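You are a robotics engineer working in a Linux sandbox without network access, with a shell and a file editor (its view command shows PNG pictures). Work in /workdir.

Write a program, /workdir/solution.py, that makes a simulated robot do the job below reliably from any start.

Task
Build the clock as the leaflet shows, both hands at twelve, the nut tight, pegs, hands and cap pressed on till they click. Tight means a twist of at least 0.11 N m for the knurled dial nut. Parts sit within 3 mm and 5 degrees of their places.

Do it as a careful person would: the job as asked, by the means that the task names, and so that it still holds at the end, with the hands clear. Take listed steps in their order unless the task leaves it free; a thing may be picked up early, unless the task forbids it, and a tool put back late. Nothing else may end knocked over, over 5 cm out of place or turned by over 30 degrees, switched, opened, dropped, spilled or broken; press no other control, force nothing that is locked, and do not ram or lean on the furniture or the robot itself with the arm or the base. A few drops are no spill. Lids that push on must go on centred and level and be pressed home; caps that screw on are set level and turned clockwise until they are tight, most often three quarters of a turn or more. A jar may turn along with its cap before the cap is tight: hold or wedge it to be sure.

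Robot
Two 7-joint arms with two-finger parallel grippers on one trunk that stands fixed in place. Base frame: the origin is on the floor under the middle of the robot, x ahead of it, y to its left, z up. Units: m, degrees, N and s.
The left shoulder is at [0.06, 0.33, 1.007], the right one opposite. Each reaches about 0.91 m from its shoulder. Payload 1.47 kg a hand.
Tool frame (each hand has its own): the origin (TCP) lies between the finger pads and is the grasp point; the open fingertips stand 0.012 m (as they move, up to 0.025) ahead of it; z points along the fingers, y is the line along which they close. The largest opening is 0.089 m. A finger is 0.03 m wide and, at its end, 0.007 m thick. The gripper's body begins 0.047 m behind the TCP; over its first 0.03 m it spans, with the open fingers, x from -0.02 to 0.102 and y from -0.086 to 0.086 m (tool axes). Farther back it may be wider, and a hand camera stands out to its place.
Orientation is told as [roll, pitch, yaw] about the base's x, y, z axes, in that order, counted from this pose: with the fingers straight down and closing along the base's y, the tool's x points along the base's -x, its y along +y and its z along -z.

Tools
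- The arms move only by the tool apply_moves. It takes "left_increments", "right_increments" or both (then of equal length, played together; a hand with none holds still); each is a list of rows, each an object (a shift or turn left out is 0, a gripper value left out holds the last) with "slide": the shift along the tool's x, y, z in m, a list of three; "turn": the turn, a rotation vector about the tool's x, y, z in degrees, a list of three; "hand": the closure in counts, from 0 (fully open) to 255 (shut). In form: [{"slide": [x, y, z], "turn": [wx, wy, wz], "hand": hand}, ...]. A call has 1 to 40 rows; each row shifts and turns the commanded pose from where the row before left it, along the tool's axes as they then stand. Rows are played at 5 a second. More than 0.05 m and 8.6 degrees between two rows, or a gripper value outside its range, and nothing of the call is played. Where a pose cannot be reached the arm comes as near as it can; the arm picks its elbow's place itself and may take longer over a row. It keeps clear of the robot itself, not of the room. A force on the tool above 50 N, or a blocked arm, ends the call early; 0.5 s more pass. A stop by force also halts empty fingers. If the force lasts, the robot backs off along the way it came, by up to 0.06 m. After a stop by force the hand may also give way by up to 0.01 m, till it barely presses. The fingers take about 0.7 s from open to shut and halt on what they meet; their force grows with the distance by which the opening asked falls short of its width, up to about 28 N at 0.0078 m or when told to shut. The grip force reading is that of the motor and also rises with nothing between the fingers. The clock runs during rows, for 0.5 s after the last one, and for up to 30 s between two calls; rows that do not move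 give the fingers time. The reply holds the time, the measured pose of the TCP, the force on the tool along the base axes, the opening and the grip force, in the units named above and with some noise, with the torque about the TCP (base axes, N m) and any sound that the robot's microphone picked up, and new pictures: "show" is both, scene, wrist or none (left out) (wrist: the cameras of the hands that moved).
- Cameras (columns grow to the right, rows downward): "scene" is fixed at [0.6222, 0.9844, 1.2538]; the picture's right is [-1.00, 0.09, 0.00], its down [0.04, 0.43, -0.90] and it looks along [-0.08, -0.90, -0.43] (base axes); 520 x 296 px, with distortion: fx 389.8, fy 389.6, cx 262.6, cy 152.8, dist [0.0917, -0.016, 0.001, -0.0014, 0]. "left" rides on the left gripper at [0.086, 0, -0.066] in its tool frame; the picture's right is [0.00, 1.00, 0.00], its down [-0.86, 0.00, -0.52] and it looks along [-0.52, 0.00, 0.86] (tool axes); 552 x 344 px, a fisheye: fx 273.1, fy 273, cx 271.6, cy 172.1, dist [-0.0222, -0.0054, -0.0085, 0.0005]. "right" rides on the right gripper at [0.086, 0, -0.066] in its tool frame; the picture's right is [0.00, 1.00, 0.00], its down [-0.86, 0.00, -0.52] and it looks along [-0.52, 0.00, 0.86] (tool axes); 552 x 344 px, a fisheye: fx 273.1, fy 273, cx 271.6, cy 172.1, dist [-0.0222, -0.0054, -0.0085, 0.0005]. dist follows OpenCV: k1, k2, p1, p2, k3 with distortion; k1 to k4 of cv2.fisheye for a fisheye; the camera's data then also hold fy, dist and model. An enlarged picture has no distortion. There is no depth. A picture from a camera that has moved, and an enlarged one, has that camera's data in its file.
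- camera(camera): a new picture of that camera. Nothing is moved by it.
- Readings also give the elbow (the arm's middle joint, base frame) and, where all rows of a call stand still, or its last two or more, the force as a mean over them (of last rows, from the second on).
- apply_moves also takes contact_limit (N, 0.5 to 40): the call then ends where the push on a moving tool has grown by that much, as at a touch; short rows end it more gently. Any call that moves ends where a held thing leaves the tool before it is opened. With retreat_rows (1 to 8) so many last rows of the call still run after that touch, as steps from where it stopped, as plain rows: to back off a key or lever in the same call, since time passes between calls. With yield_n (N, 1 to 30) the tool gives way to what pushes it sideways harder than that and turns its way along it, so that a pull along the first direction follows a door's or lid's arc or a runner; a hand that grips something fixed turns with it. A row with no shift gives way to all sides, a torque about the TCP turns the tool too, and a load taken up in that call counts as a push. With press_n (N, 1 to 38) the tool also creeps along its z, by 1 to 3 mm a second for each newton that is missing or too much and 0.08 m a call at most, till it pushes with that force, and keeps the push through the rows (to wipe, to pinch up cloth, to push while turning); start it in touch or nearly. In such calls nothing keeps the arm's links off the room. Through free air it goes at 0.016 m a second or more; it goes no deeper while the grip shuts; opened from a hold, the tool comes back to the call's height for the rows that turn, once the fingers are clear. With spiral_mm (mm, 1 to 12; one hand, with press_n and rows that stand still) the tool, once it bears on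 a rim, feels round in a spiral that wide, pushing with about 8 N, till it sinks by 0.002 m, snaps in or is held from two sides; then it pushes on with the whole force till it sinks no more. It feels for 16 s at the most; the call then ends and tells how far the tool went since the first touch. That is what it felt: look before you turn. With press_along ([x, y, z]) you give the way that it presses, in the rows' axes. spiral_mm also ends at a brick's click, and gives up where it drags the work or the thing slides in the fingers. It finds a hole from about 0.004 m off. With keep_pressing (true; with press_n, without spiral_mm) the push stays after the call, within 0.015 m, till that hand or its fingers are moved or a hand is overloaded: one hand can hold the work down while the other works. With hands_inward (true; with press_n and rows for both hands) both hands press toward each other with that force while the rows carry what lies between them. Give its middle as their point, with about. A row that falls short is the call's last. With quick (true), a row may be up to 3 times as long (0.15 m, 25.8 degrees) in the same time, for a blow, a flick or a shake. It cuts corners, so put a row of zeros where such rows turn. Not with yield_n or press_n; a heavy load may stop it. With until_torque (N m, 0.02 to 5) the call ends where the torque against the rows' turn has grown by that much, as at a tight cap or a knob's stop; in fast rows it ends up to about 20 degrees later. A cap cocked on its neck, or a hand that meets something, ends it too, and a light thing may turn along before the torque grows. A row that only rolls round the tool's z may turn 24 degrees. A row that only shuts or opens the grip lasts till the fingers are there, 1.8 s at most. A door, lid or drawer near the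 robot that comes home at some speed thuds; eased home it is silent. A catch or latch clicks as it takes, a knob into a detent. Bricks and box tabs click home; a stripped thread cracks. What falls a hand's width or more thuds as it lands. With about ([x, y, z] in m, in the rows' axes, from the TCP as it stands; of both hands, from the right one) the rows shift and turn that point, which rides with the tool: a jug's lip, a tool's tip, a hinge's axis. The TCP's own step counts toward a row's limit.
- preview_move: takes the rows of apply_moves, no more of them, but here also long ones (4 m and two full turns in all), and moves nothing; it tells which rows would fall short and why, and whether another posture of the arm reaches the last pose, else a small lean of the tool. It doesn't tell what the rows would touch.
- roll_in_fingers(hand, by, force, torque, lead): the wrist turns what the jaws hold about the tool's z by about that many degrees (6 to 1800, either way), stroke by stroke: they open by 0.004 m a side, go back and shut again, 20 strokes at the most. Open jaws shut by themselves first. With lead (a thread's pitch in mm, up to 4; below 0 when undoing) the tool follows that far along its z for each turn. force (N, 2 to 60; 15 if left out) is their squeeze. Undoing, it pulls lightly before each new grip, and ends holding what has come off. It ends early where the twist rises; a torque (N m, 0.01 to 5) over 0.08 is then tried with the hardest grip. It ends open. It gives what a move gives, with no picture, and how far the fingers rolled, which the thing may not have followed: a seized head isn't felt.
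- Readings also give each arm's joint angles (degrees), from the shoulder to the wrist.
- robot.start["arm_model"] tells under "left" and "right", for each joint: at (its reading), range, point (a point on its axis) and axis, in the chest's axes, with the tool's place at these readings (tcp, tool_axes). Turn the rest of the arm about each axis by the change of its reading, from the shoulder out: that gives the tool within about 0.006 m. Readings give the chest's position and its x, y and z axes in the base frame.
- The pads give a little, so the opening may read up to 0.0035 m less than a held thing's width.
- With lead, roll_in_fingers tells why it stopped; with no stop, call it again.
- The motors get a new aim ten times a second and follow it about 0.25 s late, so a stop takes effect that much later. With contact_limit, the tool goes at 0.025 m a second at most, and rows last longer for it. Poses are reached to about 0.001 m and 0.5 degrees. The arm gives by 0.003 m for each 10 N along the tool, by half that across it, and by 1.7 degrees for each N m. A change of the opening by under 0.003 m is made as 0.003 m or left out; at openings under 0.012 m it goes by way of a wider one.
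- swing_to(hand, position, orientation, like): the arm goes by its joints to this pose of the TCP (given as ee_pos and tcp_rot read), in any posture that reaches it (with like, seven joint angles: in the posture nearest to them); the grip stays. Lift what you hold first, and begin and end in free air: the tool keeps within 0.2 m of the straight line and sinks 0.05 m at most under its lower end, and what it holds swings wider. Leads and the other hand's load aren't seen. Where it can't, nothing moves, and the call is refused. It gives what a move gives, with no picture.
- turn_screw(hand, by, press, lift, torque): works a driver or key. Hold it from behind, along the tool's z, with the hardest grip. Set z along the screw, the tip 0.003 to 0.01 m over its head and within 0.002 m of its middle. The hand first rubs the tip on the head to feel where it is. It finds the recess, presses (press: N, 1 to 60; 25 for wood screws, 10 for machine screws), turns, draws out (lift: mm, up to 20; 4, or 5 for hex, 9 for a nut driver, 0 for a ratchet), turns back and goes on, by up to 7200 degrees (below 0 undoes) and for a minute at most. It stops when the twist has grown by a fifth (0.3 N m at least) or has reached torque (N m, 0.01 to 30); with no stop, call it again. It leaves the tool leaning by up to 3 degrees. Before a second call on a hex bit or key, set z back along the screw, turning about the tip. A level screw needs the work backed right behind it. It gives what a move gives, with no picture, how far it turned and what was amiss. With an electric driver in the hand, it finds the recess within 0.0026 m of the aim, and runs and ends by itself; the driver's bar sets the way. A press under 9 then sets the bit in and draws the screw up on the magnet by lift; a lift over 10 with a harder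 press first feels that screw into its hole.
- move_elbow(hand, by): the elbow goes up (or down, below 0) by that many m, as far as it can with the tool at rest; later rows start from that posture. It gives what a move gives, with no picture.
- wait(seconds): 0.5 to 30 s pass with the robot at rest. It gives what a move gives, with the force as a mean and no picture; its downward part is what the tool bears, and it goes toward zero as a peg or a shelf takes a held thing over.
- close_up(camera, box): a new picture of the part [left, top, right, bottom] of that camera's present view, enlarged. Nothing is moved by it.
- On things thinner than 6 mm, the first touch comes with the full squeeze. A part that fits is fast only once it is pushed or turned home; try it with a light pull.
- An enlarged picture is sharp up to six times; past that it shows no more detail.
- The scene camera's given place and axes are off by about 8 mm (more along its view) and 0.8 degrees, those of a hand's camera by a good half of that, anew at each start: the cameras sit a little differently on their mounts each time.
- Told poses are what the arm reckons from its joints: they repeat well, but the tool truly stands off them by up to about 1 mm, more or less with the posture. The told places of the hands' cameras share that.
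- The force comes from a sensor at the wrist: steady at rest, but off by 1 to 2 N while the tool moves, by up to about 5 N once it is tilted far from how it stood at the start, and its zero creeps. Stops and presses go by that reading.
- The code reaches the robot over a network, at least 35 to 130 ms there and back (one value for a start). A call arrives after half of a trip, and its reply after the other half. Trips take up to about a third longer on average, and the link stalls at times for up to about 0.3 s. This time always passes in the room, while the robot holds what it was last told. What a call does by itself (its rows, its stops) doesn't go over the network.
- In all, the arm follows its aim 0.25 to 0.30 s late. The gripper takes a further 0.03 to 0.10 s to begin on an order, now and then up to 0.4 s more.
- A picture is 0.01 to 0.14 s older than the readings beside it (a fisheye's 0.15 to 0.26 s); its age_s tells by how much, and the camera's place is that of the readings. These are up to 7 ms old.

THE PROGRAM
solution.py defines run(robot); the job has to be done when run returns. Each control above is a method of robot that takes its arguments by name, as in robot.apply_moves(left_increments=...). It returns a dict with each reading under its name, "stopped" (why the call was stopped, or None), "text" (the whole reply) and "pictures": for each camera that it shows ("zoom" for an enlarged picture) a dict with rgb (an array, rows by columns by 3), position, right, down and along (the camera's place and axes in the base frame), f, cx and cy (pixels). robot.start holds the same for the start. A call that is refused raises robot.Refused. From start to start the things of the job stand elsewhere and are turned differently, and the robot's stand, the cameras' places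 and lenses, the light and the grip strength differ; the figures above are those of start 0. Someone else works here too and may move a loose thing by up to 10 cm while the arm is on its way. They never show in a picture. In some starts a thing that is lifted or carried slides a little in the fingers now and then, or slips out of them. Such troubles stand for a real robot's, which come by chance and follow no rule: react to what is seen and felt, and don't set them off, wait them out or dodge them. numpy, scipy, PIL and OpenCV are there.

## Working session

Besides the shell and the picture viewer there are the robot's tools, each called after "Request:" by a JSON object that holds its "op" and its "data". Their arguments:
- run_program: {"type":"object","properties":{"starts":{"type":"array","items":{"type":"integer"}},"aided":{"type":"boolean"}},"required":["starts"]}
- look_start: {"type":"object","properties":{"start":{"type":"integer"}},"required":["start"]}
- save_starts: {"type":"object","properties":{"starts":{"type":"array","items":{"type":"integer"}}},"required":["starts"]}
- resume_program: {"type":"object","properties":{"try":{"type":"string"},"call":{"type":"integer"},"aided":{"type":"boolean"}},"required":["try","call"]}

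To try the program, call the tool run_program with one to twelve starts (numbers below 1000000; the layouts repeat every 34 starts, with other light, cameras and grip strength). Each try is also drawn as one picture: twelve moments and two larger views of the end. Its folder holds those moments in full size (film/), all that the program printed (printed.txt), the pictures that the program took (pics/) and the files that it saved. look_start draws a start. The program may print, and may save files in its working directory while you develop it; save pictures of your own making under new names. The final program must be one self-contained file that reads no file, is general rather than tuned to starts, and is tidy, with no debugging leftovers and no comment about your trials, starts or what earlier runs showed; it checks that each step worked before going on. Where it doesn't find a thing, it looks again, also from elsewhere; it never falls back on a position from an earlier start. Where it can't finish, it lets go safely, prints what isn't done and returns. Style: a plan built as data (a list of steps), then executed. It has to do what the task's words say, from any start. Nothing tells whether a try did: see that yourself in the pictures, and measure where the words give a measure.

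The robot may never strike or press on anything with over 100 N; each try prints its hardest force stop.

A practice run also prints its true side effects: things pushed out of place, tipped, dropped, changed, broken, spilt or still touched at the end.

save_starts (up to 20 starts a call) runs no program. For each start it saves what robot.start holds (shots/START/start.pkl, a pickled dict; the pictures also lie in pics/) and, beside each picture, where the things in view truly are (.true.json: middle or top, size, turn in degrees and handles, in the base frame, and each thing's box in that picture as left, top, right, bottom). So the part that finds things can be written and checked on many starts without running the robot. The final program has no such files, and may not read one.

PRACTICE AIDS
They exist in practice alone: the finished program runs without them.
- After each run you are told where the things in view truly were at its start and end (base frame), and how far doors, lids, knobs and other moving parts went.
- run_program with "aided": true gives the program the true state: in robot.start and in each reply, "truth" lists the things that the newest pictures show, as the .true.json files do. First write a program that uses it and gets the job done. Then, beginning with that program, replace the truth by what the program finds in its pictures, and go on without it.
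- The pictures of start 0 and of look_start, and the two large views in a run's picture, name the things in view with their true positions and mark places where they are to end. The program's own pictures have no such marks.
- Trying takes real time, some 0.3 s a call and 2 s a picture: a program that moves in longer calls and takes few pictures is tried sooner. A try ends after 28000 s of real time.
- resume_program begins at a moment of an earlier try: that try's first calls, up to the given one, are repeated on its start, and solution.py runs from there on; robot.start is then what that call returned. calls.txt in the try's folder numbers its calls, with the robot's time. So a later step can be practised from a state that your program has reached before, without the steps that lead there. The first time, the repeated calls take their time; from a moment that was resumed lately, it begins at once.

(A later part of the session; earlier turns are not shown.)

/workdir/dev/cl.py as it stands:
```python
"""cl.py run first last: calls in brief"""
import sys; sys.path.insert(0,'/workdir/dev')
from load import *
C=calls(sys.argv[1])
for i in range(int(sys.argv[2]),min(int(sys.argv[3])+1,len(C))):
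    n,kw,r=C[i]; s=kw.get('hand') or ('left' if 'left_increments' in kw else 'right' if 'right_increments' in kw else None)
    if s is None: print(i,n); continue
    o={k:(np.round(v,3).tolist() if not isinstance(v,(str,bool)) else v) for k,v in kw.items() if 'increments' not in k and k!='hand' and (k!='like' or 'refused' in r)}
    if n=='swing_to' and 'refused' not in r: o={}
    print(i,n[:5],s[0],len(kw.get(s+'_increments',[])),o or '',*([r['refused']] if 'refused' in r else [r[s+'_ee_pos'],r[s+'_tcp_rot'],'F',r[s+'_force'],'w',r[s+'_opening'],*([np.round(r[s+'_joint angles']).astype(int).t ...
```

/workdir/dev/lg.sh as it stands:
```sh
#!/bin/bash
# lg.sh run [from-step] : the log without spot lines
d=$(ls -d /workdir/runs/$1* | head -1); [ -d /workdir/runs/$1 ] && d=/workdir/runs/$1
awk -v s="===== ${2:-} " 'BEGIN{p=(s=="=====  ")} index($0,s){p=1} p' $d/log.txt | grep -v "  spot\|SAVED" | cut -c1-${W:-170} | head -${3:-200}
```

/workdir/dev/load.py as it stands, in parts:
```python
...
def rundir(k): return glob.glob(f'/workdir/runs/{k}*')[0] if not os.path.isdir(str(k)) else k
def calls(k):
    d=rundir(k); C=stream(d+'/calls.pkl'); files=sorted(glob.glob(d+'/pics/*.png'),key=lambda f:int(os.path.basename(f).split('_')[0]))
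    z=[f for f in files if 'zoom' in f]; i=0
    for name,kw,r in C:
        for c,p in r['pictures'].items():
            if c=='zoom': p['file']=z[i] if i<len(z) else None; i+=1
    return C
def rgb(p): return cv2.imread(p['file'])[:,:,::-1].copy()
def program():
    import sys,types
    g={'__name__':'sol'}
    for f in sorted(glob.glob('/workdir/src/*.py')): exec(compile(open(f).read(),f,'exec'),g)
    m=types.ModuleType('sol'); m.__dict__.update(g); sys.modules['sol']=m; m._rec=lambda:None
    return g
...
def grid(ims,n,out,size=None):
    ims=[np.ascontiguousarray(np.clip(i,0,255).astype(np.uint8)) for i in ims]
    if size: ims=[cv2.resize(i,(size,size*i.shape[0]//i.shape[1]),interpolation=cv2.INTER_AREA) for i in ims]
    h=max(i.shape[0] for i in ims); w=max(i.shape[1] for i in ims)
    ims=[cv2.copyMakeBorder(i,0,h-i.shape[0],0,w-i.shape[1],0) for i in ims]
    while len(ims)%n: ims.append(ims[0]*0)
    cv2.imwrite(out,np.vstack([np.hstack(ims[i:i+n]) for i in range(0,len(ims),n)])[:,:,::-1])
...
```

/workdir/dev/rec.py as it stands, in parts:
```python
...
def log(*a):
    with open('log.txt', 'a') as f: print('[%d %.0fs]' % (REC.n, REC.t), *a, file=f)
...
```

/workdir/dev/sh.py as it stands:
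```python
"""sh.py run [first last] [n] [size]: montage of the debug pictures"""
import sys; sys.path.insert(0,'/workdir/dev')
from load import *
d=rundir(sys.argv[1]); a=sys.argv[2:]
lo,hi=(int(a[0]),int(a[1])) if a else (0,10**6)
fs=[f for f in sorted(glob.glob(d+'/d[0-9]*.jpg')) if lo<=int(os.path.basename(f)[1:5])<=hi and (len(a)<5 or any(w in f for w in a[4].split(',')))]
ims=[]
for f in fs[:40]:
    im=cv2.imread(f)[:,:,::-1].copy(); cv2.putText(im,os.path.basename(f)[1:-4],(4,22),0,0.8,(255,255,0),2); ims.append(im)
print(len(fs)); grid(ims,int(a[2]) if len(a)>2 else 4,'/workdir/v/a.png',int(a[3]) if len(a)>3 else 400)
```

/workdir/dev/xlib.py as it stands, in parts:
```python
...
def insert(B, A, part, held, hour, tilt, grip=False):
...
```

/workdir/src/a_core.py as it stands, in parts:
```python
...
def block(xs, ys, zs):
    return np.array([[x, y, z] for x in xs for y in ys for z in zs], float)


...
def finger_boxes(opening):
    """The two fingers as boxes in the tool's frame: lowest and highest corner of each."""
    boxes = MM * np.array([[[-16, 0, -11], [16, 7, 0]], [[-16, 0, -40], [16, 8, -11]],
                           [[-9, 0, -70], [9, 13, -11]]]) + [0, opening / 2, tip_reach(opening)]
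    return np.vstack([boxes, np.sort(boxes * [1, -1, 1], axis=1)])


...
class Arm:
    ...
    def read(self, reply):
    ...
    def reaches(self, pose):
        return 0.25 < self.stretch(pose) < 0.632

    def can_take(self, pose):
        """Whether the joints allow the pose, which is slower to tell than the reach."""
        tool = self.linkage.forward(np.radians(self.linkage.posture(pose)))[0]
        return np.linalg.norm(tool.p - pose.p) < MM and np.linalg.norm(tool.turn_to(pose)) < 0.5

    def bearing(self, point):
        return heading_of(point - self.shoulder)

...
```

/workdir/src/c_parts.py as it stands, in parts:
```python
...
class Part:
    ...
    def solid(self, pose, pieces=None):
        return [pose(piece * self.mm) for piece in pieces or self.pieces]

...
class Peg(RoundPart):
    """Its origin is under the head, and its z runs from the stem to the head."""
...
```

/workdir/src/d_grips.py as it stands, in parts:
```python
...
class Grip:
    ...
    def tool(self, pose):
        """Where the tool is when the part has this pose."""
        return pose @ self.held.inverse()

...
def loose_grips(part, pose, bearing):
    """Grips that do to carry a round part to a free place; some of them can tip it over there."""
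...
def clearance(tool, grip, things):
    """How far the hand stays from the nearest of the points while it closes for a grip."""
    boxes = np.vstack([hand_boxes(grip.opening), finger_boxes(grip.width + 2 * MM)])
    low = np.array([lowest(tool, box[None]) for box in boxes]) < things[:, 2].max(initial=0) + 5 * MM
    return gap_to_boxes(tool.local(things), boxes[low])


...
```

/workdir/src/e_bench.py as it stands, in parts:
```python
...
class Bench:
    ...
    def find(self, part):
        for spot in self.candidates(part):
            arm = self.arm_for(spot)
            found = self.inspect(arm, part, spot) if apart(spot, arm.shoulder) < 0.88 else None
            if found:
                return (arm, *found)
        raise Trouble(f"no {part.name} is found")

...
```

Request:
{"op": "resume_program", "data": {"try": "036_start11", "call": 174}}

```text
start 11: the program ran to its end; ended at 1475 s after 979 calls; force stops 0; side effects: none; picture: runs/040_start11/film.png
truly, at the start (base frame, m): clock case middle [0.701, 0.008, 0.754], turned -87.0 degrees; clock movement middle [0.563, 0.239, 0.771], turned -85.0 degrees; printed clock dial middle [0.704, 0.333, 0.781], turned -85.0 degrees; rubber washer middle [0.544, 0.331, 0.753], turned -85.0 degrees; brass washer middle [0.538, 0.407, 0.753], turned -85.0 degrees; teal hour peg middle [0.541, -0.273, 0.75], turned 146.0 degrees; teal hour peg middle [0.567, -0.334, 0.757], turned -87.0 degrees; orange hour peg middle [0.621, -0.28, 0.757], turned -87.0 degrees; teal hour peg middle [0.599, -0.121, 0.743], turned 114.0 degrees; teal hour peg middle [0.488, -0.191, 0.743], turned 68.0 degrees; orange hour peg middle [0.651, -0.156, 0.75], turned 35.0 degrees; teal hour peg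 middle [0.616, -0.215, 0.75], turned 15.0 degrees; teal hour peg middle [0.604, -0.336, 0.75], turned -100.0 degrees; orange hour peg middle [0.727, -0.344, 0.75], turned 14.0 degrees; teal hour peg middle [0.675, -0.226, 0.757], turned -87.0 degrees; teal hour peg middle [0.654, -0.296, 0.75], turned -2.0 degrees
truly, at the end (base frame, m): clock case middle [0.695, 0.009, 0.754], turned -88.0 degrees; clock movement middle [0.682, 0.009, 0.772], turned -88.0 degrees; printed clock dial middle [0.676, 0.008, 0.764], turned -88.0 degrees; brass washer middle [0.538, 0.407, 0.753], turned -85.0 degrees; teal hour peg middle [0.541, -0.27, 0.75], turned 88.0 degrees; teal hour peg middle [0.567, -0.334, 0.757], turned -87.0 degrees; orange hour peg middle [0.678, -0.057, 0.765], turned -67.0 degrees; teal hour peg middle [0.617, 0.039, 0.765], turned 164.0 degrees; teal hour peg middle [0.488, -0.191, 0.743], turned 68.0 degrees; orange hour peg middle [0.741, 0.011, 0.765], turned -42.0 degrees; teal hour peg middle [0.62, -0.027, 0.765], turned -21.0 degrees; teal hour peg middle [0.711, -0.047, 0.765], turned -59.0 degrees; orange hour peg middle [0.673, 0.074, 0.765], turned -14.0 degrees; teal hour peg middle [0.645, -0.05, 0.766], turned -72.0 degrees; teal hour peg middle [0.734, -0.022, 0.765], turned -5.0 degrees; orange hour peg middle [0.61, 0.006, 0.765], turned -67.0 degrees
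  trouble: it found no way there; nothing moved
  trouble: it found no way there; nothing moved
  trouble: the teal peg cannot be gripped
  trouble: the teal peg cannot be gripped
FAILED 14 press a teal peg in at 8
```

```bash
cd /workdir; dev/lg.sh 040
```

```text
[0 233s] ===== 5 press an orange peg in at 12
[14 251s] inspect orange peg ([649.09, -156.25, 750.0], [14.6, -89.3, 14.5]) tilt 90 0.9 37.0
[14 251s] relocate  gap 3.5
[17 256s] close [0.43, -1.0, -0.0] 0.93 w 23.5 cost 1.18 ([-10.85, -1.37, 23.22], [79.2, 50.5, -50.7])
[22 263s] picked [-0.21, 0.3, -0.93] w 23.8 [-0.3 -0.2  0.1] 27.8
[30 278s] laid [700.9, -187.55, 749.77] worth 3.5 height 0.5
[44 292s] inspect orange peg ([699.54, -187.89, 750.12], [-60.8, -74.8, -60.3]) tilt 90 0.94 37.6
[47 297s] close [0.54, -0.78, 0.01] 1.0 w 5.1 cost 0.38 ([18.5, -0.0, 19.69], [-0.0, 89.6, -0.0])
[52 304s] picked [-0.1, 0.09, 0.19] w 5.0 [ 0.3 -0.1  0.5] 26.6
[58 311s] in hand [0.28, 0.1, 0.07] [ 0.1  0.6 -0. ] 1.0
[63 319s] meet [616.29, -216.17, 846.61] [-0.26, 0.33, 0.04] 0.98 tilt 30 [ -14.9   31.9    4.4  111.7   76.5   65.2 -173.4] [ 26.5  59.9   1.3  68.2 -87.1 -39.9  26.8]
[65 322s] taken [0.18, -0.69, -0.54] w 13.3 [-0.1 -0.2  0.8]
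[70 331s] REFUSED swing_to it found no way there; nothing moved {'hand': 'left', 'position': [0.7271427556876241, 0.018508784396530174, 0.8712642808435096], 'orientation'
[74 336s] hole [[0.94, 0.56, 0.0]]
[75 336s] in hand [0.36, -0.38, 0.33] [-0.   0.9 -0. ] 0.48
[77 340s] face 0.0
[82 346s] feel [0.0, 0.0, 0.0] [-0.01, -0.31, 10.05] through 11.9
[82 346s]    press [0. 0. 0.] [0.0, 0.0, 0.0] False
[83 347s]    press [ 2.2 -0.8  2.5] [-0.16, 0.09, 0.21] False
[84 349s]    press [ 1.  -0.3  5.2] [-0.11, 0.07, -0.79] False
[85 350s]    press [ 1.9 -0.5  7. ] [-0.22, 0.12, -1.29] False
[86 351s]    press [ 3.3 -1.3  5.9] [-0.52, 0.28, -4.38] False
[87 353s]    press [0.  0.3 9.5] [-0.52, 0.22, -4.39] False
[88 354s]    press [ 0.2  0.2 12. ] [-0.57, 0.25, -4.68] False
[89 355s]    press [ 0.3  0.1 14.5] [-0.58, 0.41, -5.58] False
[90 357s]    press [ 0.2  0.  17. ] [-0.53, 0.44, -5.97] False
[91 358s]    press [ 0.6 -0.1 18.6] [-0.34, 0.6, -6.56] False
[98 368s] clock left [0.71, 0.47, 0.0] 2.7
[99 368s] sits ([0.34, 0.18, 0.7], [0.0, -0.0, 0.6]) 0.63 20.1
[105 378s] fingertips tilt 16 height 4.1
[105 378s]    press [0. 0. 0.] [0.0, 0.0, 0.0] False
[106 379s]    press [ 1.1 -0.3  2.7] [-0.57, 0.14, 0.16] False
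[107 381s]    press [-0.5  0.4  5.8] [-0.57, 0.14, 0.06] False
[108 382s]    press [ 1.3 -0.4  8.1] [-0.79, 0.26, 0.01] False
[109 384s]    press [-0.1  0.4 11.2] [-0.65, 0.24, -0.1] False
[110 385s]    press [ 0.5  0.3 13.9] [-0.46, 0.1, -0.22] False
[111 386s]    press [ 0.2  0.3 16.3] [-0.58, 0.16, -0.35] False
[112 388s]    press [ 1.1  0.3 18.4] [0.36, 0.4, -0.78] False
[113 389s]    press [ 1.5  0.  20.2] [-0.4, 0.78, -1.49] False
[114 390s]    press [ 2.3 -0.2 22.4] [0.03, 0.92, -1.73] False
[115 392s]    press [ 2.6 -1.  21.8] [-0.17, 0.22, -4.93] True
[121 400s] clock left [-0.78, 0.32, 0.0] 2.75
[122 400s] sits ([-0.04, 0.27, -1.04], [-0.0, -0.0, 0.0]) 0.62 18.6
[122 400s] ===== 6 press an orange peg in at 3
[149 430s] inspect orange peg ([621.19, -279.94, 758.37], [0.7, -0.2, 87.1]) tilt 1 0.93 22.4
[152 433s] close [-0.26, 0.18, 0.0] 0.99 w 13.1 cost 0.00 ([-14.1, 0.0, 27.67], [-121.5, 105.4, -26.6])
[156 439s] picked [-0.12, 0.39, 0.39] w 13.3 [ 0.3 -0.4  0. ] 28.0
[161 444s] hole [[0.28, -0.12, 0.0]]
[162 444s] in hand [0.24, -0.13, 0.16] [0.1 0.  0. ] 0.74
[164 448s] face 0.1
[168 453s] feel [0.0, 0.0, 0.0] [-0.11, 0.18, 10.49] through 12.1
[168 453s]    press [0. 0. 0.] [0.0, 0.0, 0.0] False
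[169 454s]    press [0.8 0.3 2.7] [-0.05, -0.03, -0.4] False
[170 456s]    press [0.2 0.  4.3] [0.05, 0.07, -1.8] False
[171 457s]    press [1.9 0.9 4.5] [-0.2, -0.27, -3.9] False
[172 458s]    press [0.4 0.1 7.4] [-0.4, -0.07, -4.8] False
[173 460s]    press [1.6 0.8 9.4] [-0.55, -0.1, -5.2] False
[174 461s]    press [ 0.1  0.  12.5] [-0.25, -0.3, -6.1] False
[175 462s]    press [ 1.7  0.8 14. ] [-0.25, -0.31, -6.6] False
[176 464s]    press [ 3.3  1.7 12.7] [-0.2, -0.49, -10.3] True
[183 473s] clock right [0.05, -0.54, 0.0] 2.62
[184 473s] sits ([-0.26, -0.44, -0.6], [-0.0, -0.0, -0.2]) 0.68 17.5
[184 473s] ===== 7 press an orange peg in at 6
[209 502s] inspect orange peg ([562.36, -231.17, 758.17], [1.1, -1.0, 84.1]) tilt 1 0.94 22.3
[212 504s] close [-0.29, 0.24, 0.01] 0.97 w 13.1 cost 0.00 ([-14.1, 0.0, 27.67], [-130.5, 96.0, -27.5])
[216 510s] picked [-0.24, -0.35, 0.29] w 13.3 [ 0.  -0.3  0.4] 27.8
[221 517s] hole [[1.02, -0.39, 0.0], [-3.38, -11.07, 0.0]]
[222 517s] in hand [-0.19, -0.14, -0.06] [ 0.   0.2 -0. ] 0.69
[224 521s] face -0.3
[227 525s] feel [0.0, 0.0, 0.0] [0.04, -0.58, 12.31] through 11.6
[229 527s] feel [1.73, 1.0, 0.0] [0.4, 0.02, 12.81] through 11.6
[234 532s] feel [0.0, 2.0, 0.0] [-0.26, -0.18, 11.81] through 11.6
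[239 538s] feel [-1.73, 1.0, 0.0] [0.47, 0.22, 9.21] through 11.6
[239 538s]    press [0. 0. 0.] [0.0, 0.0, 0.0] False
[240 539s]    press [1.5 0.2 2.5] [-0.08, -0.01, 0.1] False
[241 541s]    press [2.3 0.4 4.9] [-0.44, -0.13, -0.41] False
[242 542s]    press [2.4 0.3 5.2] [-0.34, -0.33, -3.11] False
[243 544s]    press [ 1.2 -0.5  8. ] [-0.34, -0.33, -4.11] False
[244 545s]    press [ 0.5 -0.3 10.4] [-0.47, -0.33, -4.61] False
[245 546s]    press [-0.8 -0.3 13.8] [-0.63, -0.3, -5.51] False
[246 548s]    press [ 2.7  1.8 10.2] [-0.93, -0.35, -9.81] True
[253 556s] clock right [-1.64, 0.47, 0.0] 2.83
[254 556s] sits ([-0.7, -0.2, -0.45], [-0.0, 0.0, -0.7]) 0.66 21.2
[254 556s] ===== 8 press an orange peg in at 9
[288 590s] inspect orange peg ([726.65, -340.47, 749.96], [-22.0, -88.1, -21.9]) tilt 90 0.89 39.9
[291 596s] close [0.33, -0.91, 0.0] 1.0 w 5.1 cost 0.38 ([18.5, 0.0, 19.69], [0.0, 89.9, 0.0])
[296 603s] picked [0.19, 0.38, -0.35] w 5.0 [ 0.  -0.4  0.2] 26.4
[302 610s] in hand [-0.26, 0.07, 0.01] [-0.2  0.4 -0. ] 1.0
[307 618s] meet [616.49, -232.17, 845.61] [0.09, 0.41, 0.1] 0.99 tilt 30 [ -16.3   32.1    4.2  111.1   75.    65.8 -173.1] [ 28.7  63.1  -0.5  61.6 -89.5 -40.1  32.6]
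[309 621s] taken [0.71, -0.27, -0.37] w 13.3 [0.7 0.4 1. ]
[314 629s] REFUSED swing_to it found no way there; nothing moved {'hand': 'left', 'position': [0.6558690256317092, 0.0810451061623036, 0.8712642808435096], 'orientation':
[315 631s] REFUSED swing_to it found no way there; nothing moved {'hand': 'left', 'position': [0.6558690256317092, 0.0810451061623036, 0.8712642808435096], 'orientation':
[319 635s] hole [[-0.13, 0.25, 0.0]]
[320 635s] in hand [-0.23, -0.01, -0.11] [-0.   0.1 -0. ] 0.51
[322 639s] face -0.7
[328 646s] feel [0.0, 0.0, 0.0] [-0.55, 0.49, 10.24] through 11.2
[328 646s]    press [0. 0. 0.] [0.0, 0.0, 0.0] False
[329 647s]    press [ 1.2 -0.5  3.2] [-0.05, 0.04, -0.19] False
[330 648s]    press [ 2.1 -1.   5. ] [-0.05, -0.0, -0.99] False
[331 650s]    press [ 0.3 -0.2  8.6] [0.09, 0.18, -1.99] False
[332 651s]    press [ 2.  -1.1  8. ] [-0.11, 0.14, -5.08] False
[333 652s]    press [ 1.3 -0.8 12. ] [-0.21, 0.2, -5.08] False
[334 654s]    press [ 0.1 -0.2 14.3] [-0.21, 0.3, -5.48] False
[335 655s]    press [ 0.1  0.7 17.3] [-0.34, 0.48, -6.17] False
[342 663s] clock left [-0.11, 0.31, 0.0] 2.72
[343 663s] sits ([-0.4, 1.23, 0.65], [0.0, -0.0, -0.5]) 0.64 18.6
[347 671s] fingertips tilt 10 height 5.0
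[347 671s]    press [0. 0. 0.] [0.0, 0.0, 0.0] False
[348 672s]    press [ 0.2 -0.1  3.2] [-0.31, 0.06, -0.13] False
[349 674s]    press [-0.4  0.3  6.2] [-0.33, 0.03, -0.27] False
[350 675s]    press [-0.5  0.3  9.2] [-0.58, 0.01, -0.29] False
[351 676s]    press [-0.6  0.4 12.3] [-0.6, 0.08, -0.42] False
[352 678s]    press [ 0.1  0.4 14.2] [-1.11, 0.54, -0.85] False
[353 679s]    press [-0.9  1.5 18.5] [-0.91, 1.34, -1.35] False
[354 680s]    press [-0.9  2.5 20.5] [-0.81, 1.84, -2.29] False
[355 682s]    press [-0.9  2.2 22.6] [-1.07, 2.03, -2.7] False
[356 683s]    press [ 0.4  3.1 21.5] [-1.35, 2.57, -6.6] True
[362 690s] clock left [-0.06, -0.04, 0.0] 2.79
[363 690s] sits ([-0.69, 0.41, -1.29], [0.0, -0.0, -0.6]) 0.65 17.3
[363 690s] ===== 9 press a teal peg in at 1
[379 709s] inspect teal peg ([654.7, -293.35, 750.08], [-36.2, -84.0, -36.6]) tilt 89 0.95 42.2
[379 709s] relocate  gap 2.1
[382 713s] close [-0.41, -0.58, -0.0] 0.94 w 23.5 cost 0.75 ([0.0, -1.37, 19.66], [69.7, 69.7, -69.0])
[385 718s] picked [-0.03, 0.03, -0.04] w 23.8 [ 0.  -0.3  0.1] 27.8
[393 731s] laid [651.4, -294.45, 749.75] worth 4.8 height 0.3
[407 746s] inspect teal peg ([651.95, -294.61, 750.23], [-67.5, -71.2, -66.8]) tilt 91 0.95 42.3
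[410 750s] close [0.08, -0.33, 0.0] 1.0 w 5.1 cost 0.38 ([18.5, 0.0, 19.69], [-0.0, 89.4, -0.0])
[414 756s] picked [0.35, -0.08, 0.18] w 5.0 [ 0.1 -0.5  0.8] 26.6
[420 764s] in hand [-0.07, 0.05, 0.03] [ 0.2  0.6 -0. ] 1.0
[425 773s] meet [616.33, -228.58, 845.52] [-0.59, 0.43, 0.16] 0.97 tilt 30 [ -16.1   32.4    4.3  110.8   74.7   66.1 -172.7] [ 27.6  61.9   1.2  64.6 -88.2 -39.4  29.1]
[427 776s] taken [-0.16, -0.22, -0.13] w 13.3 [0.6 0.  0.9]
[432 785s] REFUSED swing_to it found no way there; nothing moved {'hand': 'left', 'position': [0.7183783607027073, -0.012877669310832188, 0.8712642808435096], 'orientatio
[433 786s] REFUSED swing_to it found no way there; nothing moved {'hand': 'left', 'position': [0.7183783607027073, -0.012877669310832188, 0.8712642808435096], 'orientatio
[437 791s] hole [[-0.44, -0.09, 0.0]]
[438 791s] in hand [0.03, 0.01, 0.01] [-0.  -0.1 -0. ] 0.98
[440 794s] face -0.7
[446 802s] feel [0.0, 0.0, 0.0] [0.21, -0.11, 9.08] through 11.3
[446 802s]    press [0. 0. 0.] [0.0, 0.0, 0.0] False
[447 803s]    press [ 2.  -0.9  2.8] [-0.16, 0.07, 0.11] False
[448 804s]    press [ 1.  -0.4  5.3] [-0.11, -0.05, -0.59] False
[449 806s]    press [ 3.1 -1.5  4.5] [-0.36, 0.32, -3.48] False
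[450 807s]    press [ 1.8 -0.7  7.1] [-0.32, 0.3, -3.68] False
[451 808s]    press [-0.7 -0.4 10.4] [-0.44, 0.26, -4.48] False
[452 810s]    press [ 0.2  0.2 12.1] [-0.47, 0.22, -4.67] False
[453 811s]    press [ 0.4  0.2 14.7] [-0.58, 0.17, -5.47] False
[454 812s]    press [ 0.7 -0.9 16.1] [-0.55, 0.16, -5.86] False
[455 814s]    press [ 1.5 -1.7 15.1] [-0.7, 0.48, -9.86] True
[462 824s] clock left [-0.9, 0.2, 0.0] 2.78
[463 824s] sits ([-0.26, -0.07, -0.69], [0.0, -0.0, -0.5]) 0.66 23.2
[463 824s] ===== 10 press a teal peg in at 2
[490 855s] inspect teal peg ([601.36, -333.13, 750.45], [-91.4, -51.8, -90.8]) tilt 90 0.9 41.2
[493 859s] close [0.47, -0.37, -0.0] 0.96 w 5.1 cost 0.38 ([18.5, -0.0, 19.69], [0.2, 89.8, 0.2])
[496 864s] picked [-0.0, 0.26, 0.27] w 5.0 [-0.1 -0.6  0.9] 26.2
[503 873s] in hand [-0.14, 0.06, 0.03] [ 0.   0.6 -0. ] 1.0
[508 881s] meet [616.21, -229.76, 846.07] [-0.1, 0.38, 0.12] 0.98 tilt 30 [ -16.1   31.8    4.3  111.5   75.4   65.6 -173.4] [ 28.1  61.9   0.4  64.2 -87.9 -39.8  29.3]
[510 884s] taken [-0.03, 0.19, 0.13] w 13.3 [ 0.1 -0.2  0.5]
[515 893s] REFUSED swing_to it found no way there; nothing moved {'hand': 'left', 'position': [0.6948272510255591, -0.03694021305751841, 0.8712642808435096], 'orientation
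[519 899s] hole [[0.03, -0.11, 0.0]]
[520 899s] in hand [-0.25, 0.01, -0.14] [-0.  0. -0.] 0.98
[522 902s] face 0.1
[528 909s] feel [0.0, 0.0, 0.0] [0.29, -0.12, 11.02] through 12.0
[528 909s]    press [0. 0. 0.] [0.0, 0.0, 0.0] False
[529 910s]    press [ 1.4 -0.5  2.8] [-0.16, 0.02, -0.4] False
[530 912s]    press [ 2.  -0.8  4.6] [-0.26, -0.04, -1.09] False
[531 913s]    press [ 1.9 -0.9  6.3] [-0.47, 0.01, -1.69] False
[532 915s]    press [ 0.2 -0.5  9.3] [-0.34, 0.14, -2.49] False
[533 916s]    press [ 2.1 -1.8  8.4] [-0.65, 0.18, -5.58] False
[534 917s]    press [ 0.5 -0.8 11.6] [-0.65, 0.18, -5.58] False
[535 919s]    press [-1.3  0.2 14.8] [-0.63, 0.23, -5.88] False
[536 920s]    press [ 1.6 -0.8 16. ] [-0.79, 0.19, -6.07] False
[537 922s]    press [-0.1  0.  19.2] [-0.74, 0.36, -6.56] False
[544 930s] clock left [-0.45, 0.07, 0.0] 2.54
[545 930s] sits ([-0.04, -0.22, 2.55], [0.0, 0.0, 0.0]) 0.79 21.9
[553 946s] fingertips tilt 10 height 4.6
[553 946s]    press [0. 0. 0.] [0.0, 0.0, 0.0] False
[554 948s]    press [1.1 0.8 2.8] [-0.69, -0.44, -0.13] False
[555 949s]    press [0.  0.2 6.2] [-0.54, -0.52, -0.15] False
[556 950s]    press [-0.1 -0.5  9.4] [-0.39, -0.34, -0.17] False
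[557 952s]    press [-1.  -0.2 12.4] [-0.26, -0.28, -0.28] False
[558 953s]    press [-0.1  0.3 13.4] [-0.43, -0.22, -0.33] False
[559 954s]    press [ 0.   0.1 16.7] [-1.29, -0.21, -0.75] False
[560 956s]    press [-0.5  0.3 19.7] [-1.2, -0.17, -0.99] False
[561 957s]    press [-0.6  0.2 21.6] [-0.96, -0.15, -1.3] False
[562 958s]    press [ 1.1  0.4 20.8] [-1.32, -0.13, -4.92] True
[568 966s] clock right [0.18, -0.12, 0.0] 2.62
[569 966s] sits ([-0.33, -0.62, -1.79], [-0.0, -0.0, -1.5]) 0.61 24.3
[569 966s] ===== 11 press a teal peg in at 4
[594 994s] inspect teal peg ([675.09, -225.98, 759.13], [0.6, 0.2, 86.3]) tilt 1 0.9 26.2
[597 997s] close [0.01, -0.05, -0.0] 0.95 w 13.1 cost 0.00 ([-14.1, 0.0, 27.67], [-126.8, 100.1, -28.3])
[601 1003s] picked [-0.27, -0.25, 0.23] w 13.3 [ 0.1 -1.   0.6] 28.2
[606 1008s] hole [[-0.12, -0.04, 0.0]]
[607 1008s] in hand [-0.23, -0.03, -0.1] [ 0. -0.  0.] 0.94
[609 1012s] face 0.4
[615 1018s] feel [0.0, 0.0, 0.0] [-0.62, 0.45, 11.78] through 12.4
[615 1018s]    press [0. 0. 0.] [0.0, 0.0, 0.0] False
[616 1019s]    press [1.1 1.4 2.3] [-0.12, -0.11, -0.9] False
[617 1021s]    press [2.1 1.7 4.7] [-0.04, -0.41, -2.3] False
[618 1022s]    press [2.5 1.2 5.1] [-0.09, -0.19, -5.4] False
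[619 1024s]    press [2.2 1.7 7.4] [-0.24, -0.36, -5.8] False
[620 1025s]    press [ 1.   1.2 10.3] [-0.24, -0.16, -6.6] False
```

```bash
cd /workdir && W=130 dev/lg.sh 040 11 400 | grep -v "   press\|  close\| close \|picked\|clock \|in hand\| meet\|taken"; python dev/sh.py 040 1020 1999 6 265
```

```text
[569 966s] ===== 11 press a teal peg in at 4
[594 994s] inspect teal peg ([675.09, -225.98, 759.13], [0.6, 0.2, 86.3]) tilt 1 0.9 26.2
[606 1008s] hole [[-0.12, -0.04, 0.0]]
[609 1012s] face 0.4
[615 1018s] feel [0.0, 0.0, 0.0] [-0.62, 0.45, 11.78] through 12.4
[629 1034s] sits ([-0.68, -0.8, -1.36], [-0.0, 0.0, -1.2]) 0.66 24.4
[629 1034s] ===== 12 press a teal peg in at 5
[654 1064s] inspect teal peg ([615.41, -212.24, 749.98], [-21.3, -88.3, -20.9]) tilt 90 0.81 40.1
[654 1064s] relocate  gap 2.1
[670 1087s] laid [642.19, -305.09, 749.78] worth -1.4 height 4.1
[684 1102s] inspect teal peg ([641.56, -303.74, 750.42], [2.2, -89.2, 2.3]) tilt 89 0.92 42.2
[684 1102s] relocate  gap 2.6
[700 1125s] laid [637.04, -210.02, 749.75] worth 6.4 height 0.7
[714 1142s] inspect teal peg ([636.98, -209.54, 750.58], [33.0, -85.6, 32.9]) tilt 90 0.89 40.0
[723 1156s] REFUSED swing_to it found no way there; nothing moved {'hand': 'right', 'position': [0.6058735833170052, -0.2958035828
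[724 1158s] REFUSED swing_to it found no way there; nothing moved {'hand': 'right', 'position': [0.6058735833170052, -0.2958035828
[725 1159s] REFUSED swing_to it found no way there; nothing moved {'hand': 'right', 'position': [0.6058735833170052, -0.2958035828
[725 1159s] TROUBLE it found no way there; nothing moved
[731 1166s] sits ([0.02, 1.0, -0.91], [-0.0, -0.0, -0.1]) 0.01 -0.7
[746 1192s] REFUSED swing_to it found no way there; nothing moved {'hand': 'left', 'position': [0.6044631956715119, -0.01669090616
[750 1198s] hole [[-0.45, 0.32, 0.0]]
[753 1201s] face -0.2
[756 1205s] feel [0.0, 0.0, 0.0] [-0.38, 0.52, 9.97] through 11.8
[771 1223s] sits ([-1.17, -0.45, 1.02], [-0.0, 0.0, 1.2]) 0.64 19.7
[779 1237s] fingertips tilt 10 height 5.1
[792 1253s] sits ([-1.13, -0.4, 0.61], [-0.0, 0.0, 0.9]) 0.62 24.2
[792 1253s] ===== 13 press a teal peg in at 7
[817 1279s] inspect teal peg ([599.61, -119.43, 743.94], [-113.6, -23.9, -114.6]) tilt 90 0.91 39.7
[817 1279s] relocate  gap 3.4
[833 1305s] laid [642.55, -212.27, 749.75] worth 2.8 height 0.4
[847 1321s] inspect teal peg ([641.89, -212.79, 750.06], [56.7, -77.5, 55.7]) tilt 91 0.98 41.3
[856 1335s] REFUSED swing_to it found no way there; nothing moved {'hand': 'right', 'position': [0.6006044513910684, -0.2953722287
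[857 1336s] REFUSED swing_to it found no way there; nothing moved {'hand': 'right', 'position': [0.6006044513910684, -0.2953722287
[858 1337s] REFUSED swing_to it found no way there; nothing moved {'hand': 'right', 'position': [0.6006044513910684, -0.2953722287
[858 1337s] TROUBLE it found no way there; nothing moved
[864 1343s] sits ([0.0, 0.0, 0.0], [0.0, 0.0, 0.0]) 0.0 0.0
[879 1369s] REFUSED swing_to it found no way there; nothing moved {'hand': 'left', 'position': [0.5999863584025584, 0.047960854551
[883 1375s] hole [[-0.11, -0.05, 0.0]]
[886 1378s] face -0.1
[891 1384s] feel [0.0, 0.0, 0.0] [0.41, 0.16, 11.24] through 11.8
[904 1400s] sits ([-1.06, 0.56, -0.81], [0.0, 0.0, 1.0]) 0.59 27.8
[907 1407s] fingertips tilt 10 height 4.0
[918 1421s] sits ([-0.51, 0.2, -1.07], [0.0, 0.0, 0.7]) 0.63 25.1
[918 1421s] ===== 14 press a teal peg in at 8
[945 1451s] inspect teal peg ([542.48, -269.9, 750.07], [127.1, -1.7, 125.9]) tilt 91 0.8 41.9
[945 1451s] TROUBLE the teal peg cannot be gripped
[951 1458s] sits ([0.0, 0.0, 0.0], [0.0, 0.0, 0.0]) 0.0 0.0
[965 1475s] inspect teal peg ([542.61, -269.93, 750.45], [127.4, -1.6, 125.7]) tilt 91 0.79 41.8
[965 1475s] TROUBLE the teal peg cannot be gripped
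18
```

View /workdir/v/a.png

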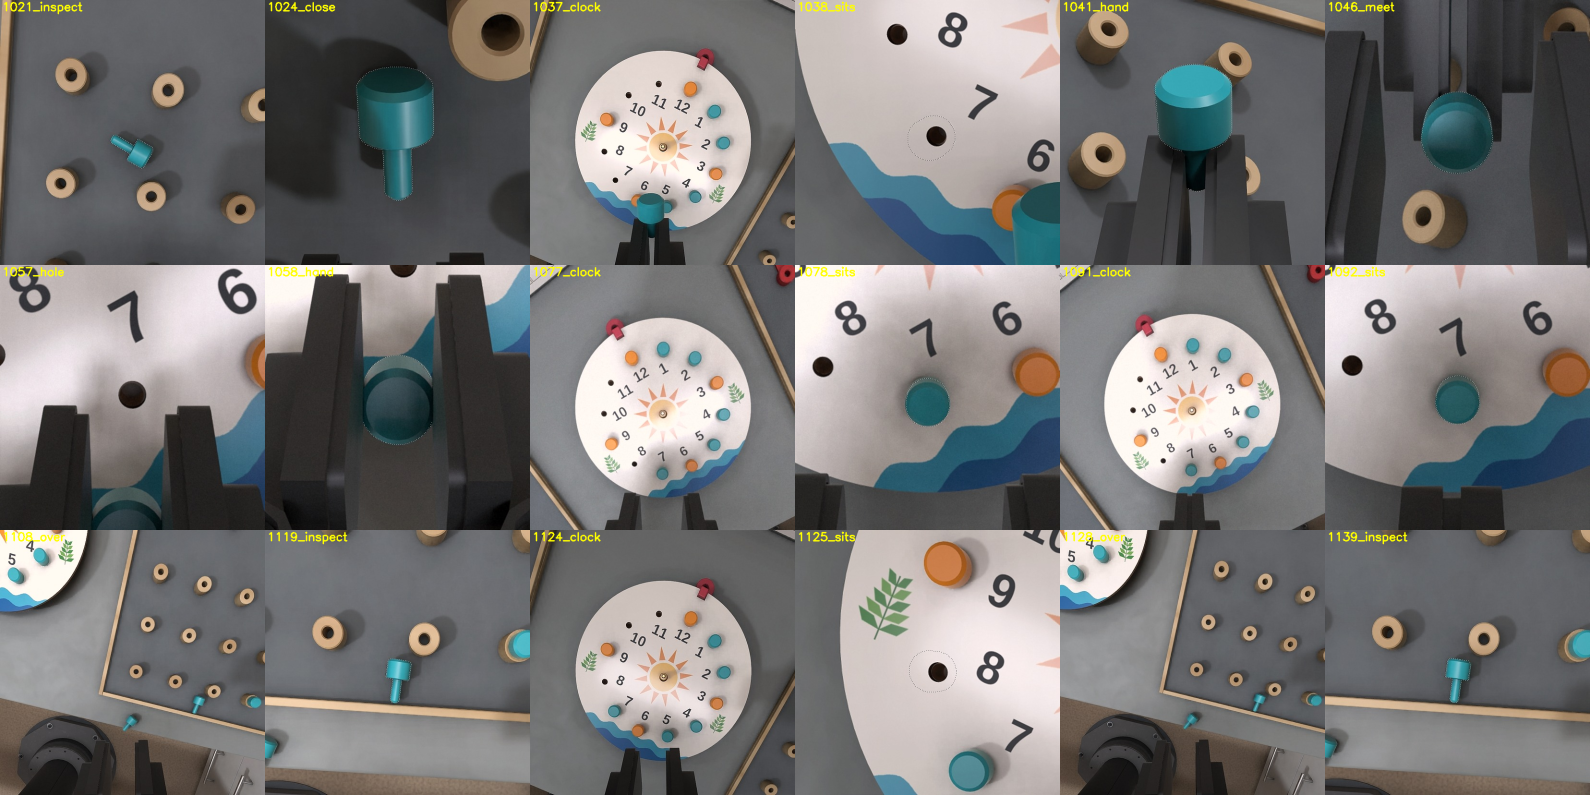

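```bash
cd /workdir && cat > dev/replay.py <<'E'
"""replay recorded replies from a saved state"""
import sys,re; sys.path.insert(0,'/workdir/dev')
from load import *
g=program(); globals().update({k:v for k,v in g.items() if k!='__name__'})
np.set_printoptions(precision=2,suppress=True,linewidth=190)
mm3=lambda v: np.round(np.asarray(v)*1000,1).tolist()
pstr=lambda pose:(mm3(pose.p), np.round(Rotation.from_matrix(pose.R).as_rotvec(degrees=True), 1).tolist())
g.update(log=lambda *a:None,show=lambda *a:None,keep=lambda *a,**k:None,mm3=mm3,pstr=pstr)
class End(Exception): pass
class Fake:
    class Refused(Exception): pass
    def __init__(s,C,i): s.C=C; s.i=i; s.start=C[0][2]
    def __getattr__(s,name):
        if name.startswith('__'): raise AttributeError(name)
        def call(**kw):
            s.i+=1
            if s.i>=len(s.C) or s.C[s.i][0]!=name: raise End(s.i)
            r=dict(s.C[s.i][2]); r['pictures']={c:dict(p,rgb=rgb(p)) for c,p in r['pictures'].items() if c=='zoom'}
            return r
        return call
def bench(run,k):
    d=rundir(run); own=int(re.findall(r'\[(\d+) \d+s\] SAVED %s call'%k,open(d+'/log.txt').read())[-1])
    F=Fake(calls(d),own); sys.modules['sol']._rec=lambda:F
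    return pickle.load(open(f'{d}/state_{k}.pkl','rb'))[1][0],F
def topview(pose,part,things,tool=None,opening=0,size=400):
    im=np.zeros((size,size,3),np.uint8); px=lambda P:np.round(size/2-(P-pose.p)[...,[1,0]]*size/0.08).astype(np.int32)
    z0=np.vstack(part.solid(pose))[:,2].min()
    for P in things[np.argsort(things[:,2])]:
        h=(P[2]-z0)*1000; c=cv2.applyColorMap(np.uint8([[np.clip(h*9,0,255)]]),cv2.COLORMAP_JET)[0,0][::-1].tolist()
        cv2.rectangle(im,px(P)-3,px(P)+3,c,-1)
    for s in part.solid(pose): cv2.polylines(im,[cv2.convexHull(px(s))],True,(255,255,255),1)
    if tool is not None:
        for b in finger_boxes(opening)[[0,3]]: cv2.polylines(im,[cv2.convexHull(px(tool(block(*b.T))))],True,(255,0,255),1)
    return im
E
cat > dev/q1.py <<'E'
from replay import *
B,F=bench('040',14); part=Peg(B.mm,'teal')
arm,pose,things=B.find(part)
pickle.dump((pose.p,pose.R,things),open('v/case1.pkl','wb'))
G=loose_grips(part,pose,arm.bearing(pose.p))
R=sorted([(clearance(x.tool(pose),x,things),i) for i,x in enumerate(G) if arm.reaches(x.tool(pose))],reverse=True)
for c,i in R[:6]: print(round(c*1000,1),G[i].width,G[i].opening,pstr(G[i].held),arm.can_take(G[i].tool(pose)))
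print(len(G),len(R))
grid([topview(pose,part,things,G[i].tool(pose),G[i].opening) for c,i in R[:2]],2,'v/a.png')
E
python dev/q1.py
```

```text
-3.3 0.013142845117246078 0.017642845117246078 ([-15.5, -0.0, 21.0], [0.0, 64.5, 0.0]) True
-3.3 0.013142845117246078 0.017642845117246078 ([-16.5, -0.0, 23.1], [0.0, 64.5, 0.0]) True
-3.3 0.013142845117246078 0.017642845117246078 ([-14.7, -0.0, 19.2], [0.0, 64.5, 0.0]) True
-3.3 0.013142845117246078 0.017642845117246078 ([-7.1, 0.0, 27.5], [151.3, -0.0, -97.4]) True
-3.3 0.013142845117246078 0.017642845117246078 ([-6.1, 0.0, 25.4], [151.3, -0.0, -97.4]) True
-3.3 0.013142845117246078 0.02214284511724608 ([-6.1, 0.0, 25.4], [151.3, -0.0, -97.4]) True
128 128
```

View /workdir/v/a.png

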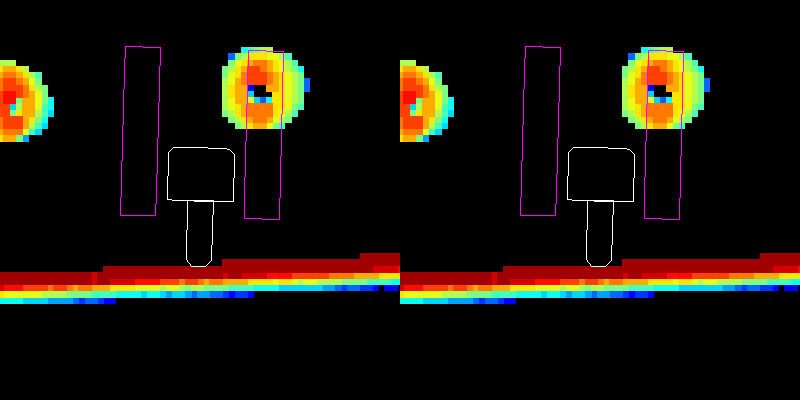

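```bash
cd /workdir && python dev/cl.py 040 722 725 j | cut -c1-150; python dev/cl.py 040 855 858 j| cut -c1-150; grep REFUSED runs/040_start11/log.txt | grep right | sed 's/.*like/like/' | head -1; python - <<'E'
import sys; sys.path.insert(0,'/workdir/dev')
from load import *
C=calls('040'); last={}; out=[]
for i,(n,kw,r) in enumerate(C):
    if n=='swing_to':
        s=kw['hand']; out.append((round(np.abs(np.array(r[s+'_joint angles'])-last[s]).max()),i,np.round(last[s]).astype(int).tolist(),np.round(r[s+'_joint angles']).astype(int).tolist()))
    if 'time' in r: last={s:np.array(r[s+'_joint angles']) for s in('left','right')}
for o in sorted(out)[-5:]: print(o)
E
```

```text
722 apply r 4  [0.6509, -0.1982, 0.867] [0.0, 0.0, 42.1] F [0.0, -0.3, 0.3] w 0.0047 [15, 32, -3, 91, 2, 58, 149] 
723 apply r 1  [0.6507, -0.1978, 0.885] [0.0, 0.0, 42.1] F [-0.3, -0.4, -0.5] w 0.0047 [15, 30, -3, 89, 2, 60, 149] 
724 swing r 0  [0.6401, -0.2072, 0.8765] [4.4, -2.0, 59.4] F [0.3, -0.7, 0.6] w 0.0047 [14, 30, -4, 91, 7, 61, 127] 
725 swing r 0  [0.6306, -0.2149, 0.8692] [6.9, -7.1, 76.3] F [0.2, -0.7, 0.5] w 0.0047 [10, 30, -3, 92, 12, 62, 105] 
855 apply r 4  [0.6478, -0.1957, 0.8667] [0.0, 0.0, 72.5] F [0.0, -0.2, 0.1] w 0.0047 [14, 31, -1, 91, 1, 58, 120] 
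856 apply r 1  [0.6479, -0.1957, 0.8862] [0.0, 0.0, 72.5] F [0.3, -0.4, 0.5] w 0.0047 [14, 30, -1, 90, 1, 60, 120] 
857 swing r 0  [0.6359, -0.2064, 0.8771] [3.2, -4.4, 89.3] F [0.1, -0.5, 0.4] w 0.0047 [12, 29, -2, 92, 7, 61, 98] 
858 swing r 0  [0.6256, -0.2152, 0.8692] [2.8, -10.5, 106.3] F [0.1, -0.5, 0.6] w 0.0047 [9, 29, -2, 93, 12, 62, 75] 
like': [-18.024599059465892, 25.70747024273724, 0.1276348955830473, 112.12598139188954, 70.86287846913825, 72.39848821207306, -168.9271582611784]}
(138, 878, [-22, 29, 0, 110, 69, 74, -172], [-24, -25, 0, 143, 16, 40, -34])
(148, 715, [10, 9, 3, 129, -2, 26, 2], [14, 31, -2, 91, 1, 58, 150])
(154, 289, [-1, 22, 0, 110, 0, 32, 1], [-3, 50, 3, 59, -2, 71, -153])
(170, 732, [28, 22, 1, 101, -1, 37, 1], [-19, 26, 1, 112, 71, 72, -169])
(170, 865, [29, 22, 0, 101, 0, 37, 1], [-19, 25, 1, 113, 71, 72, -169])
```

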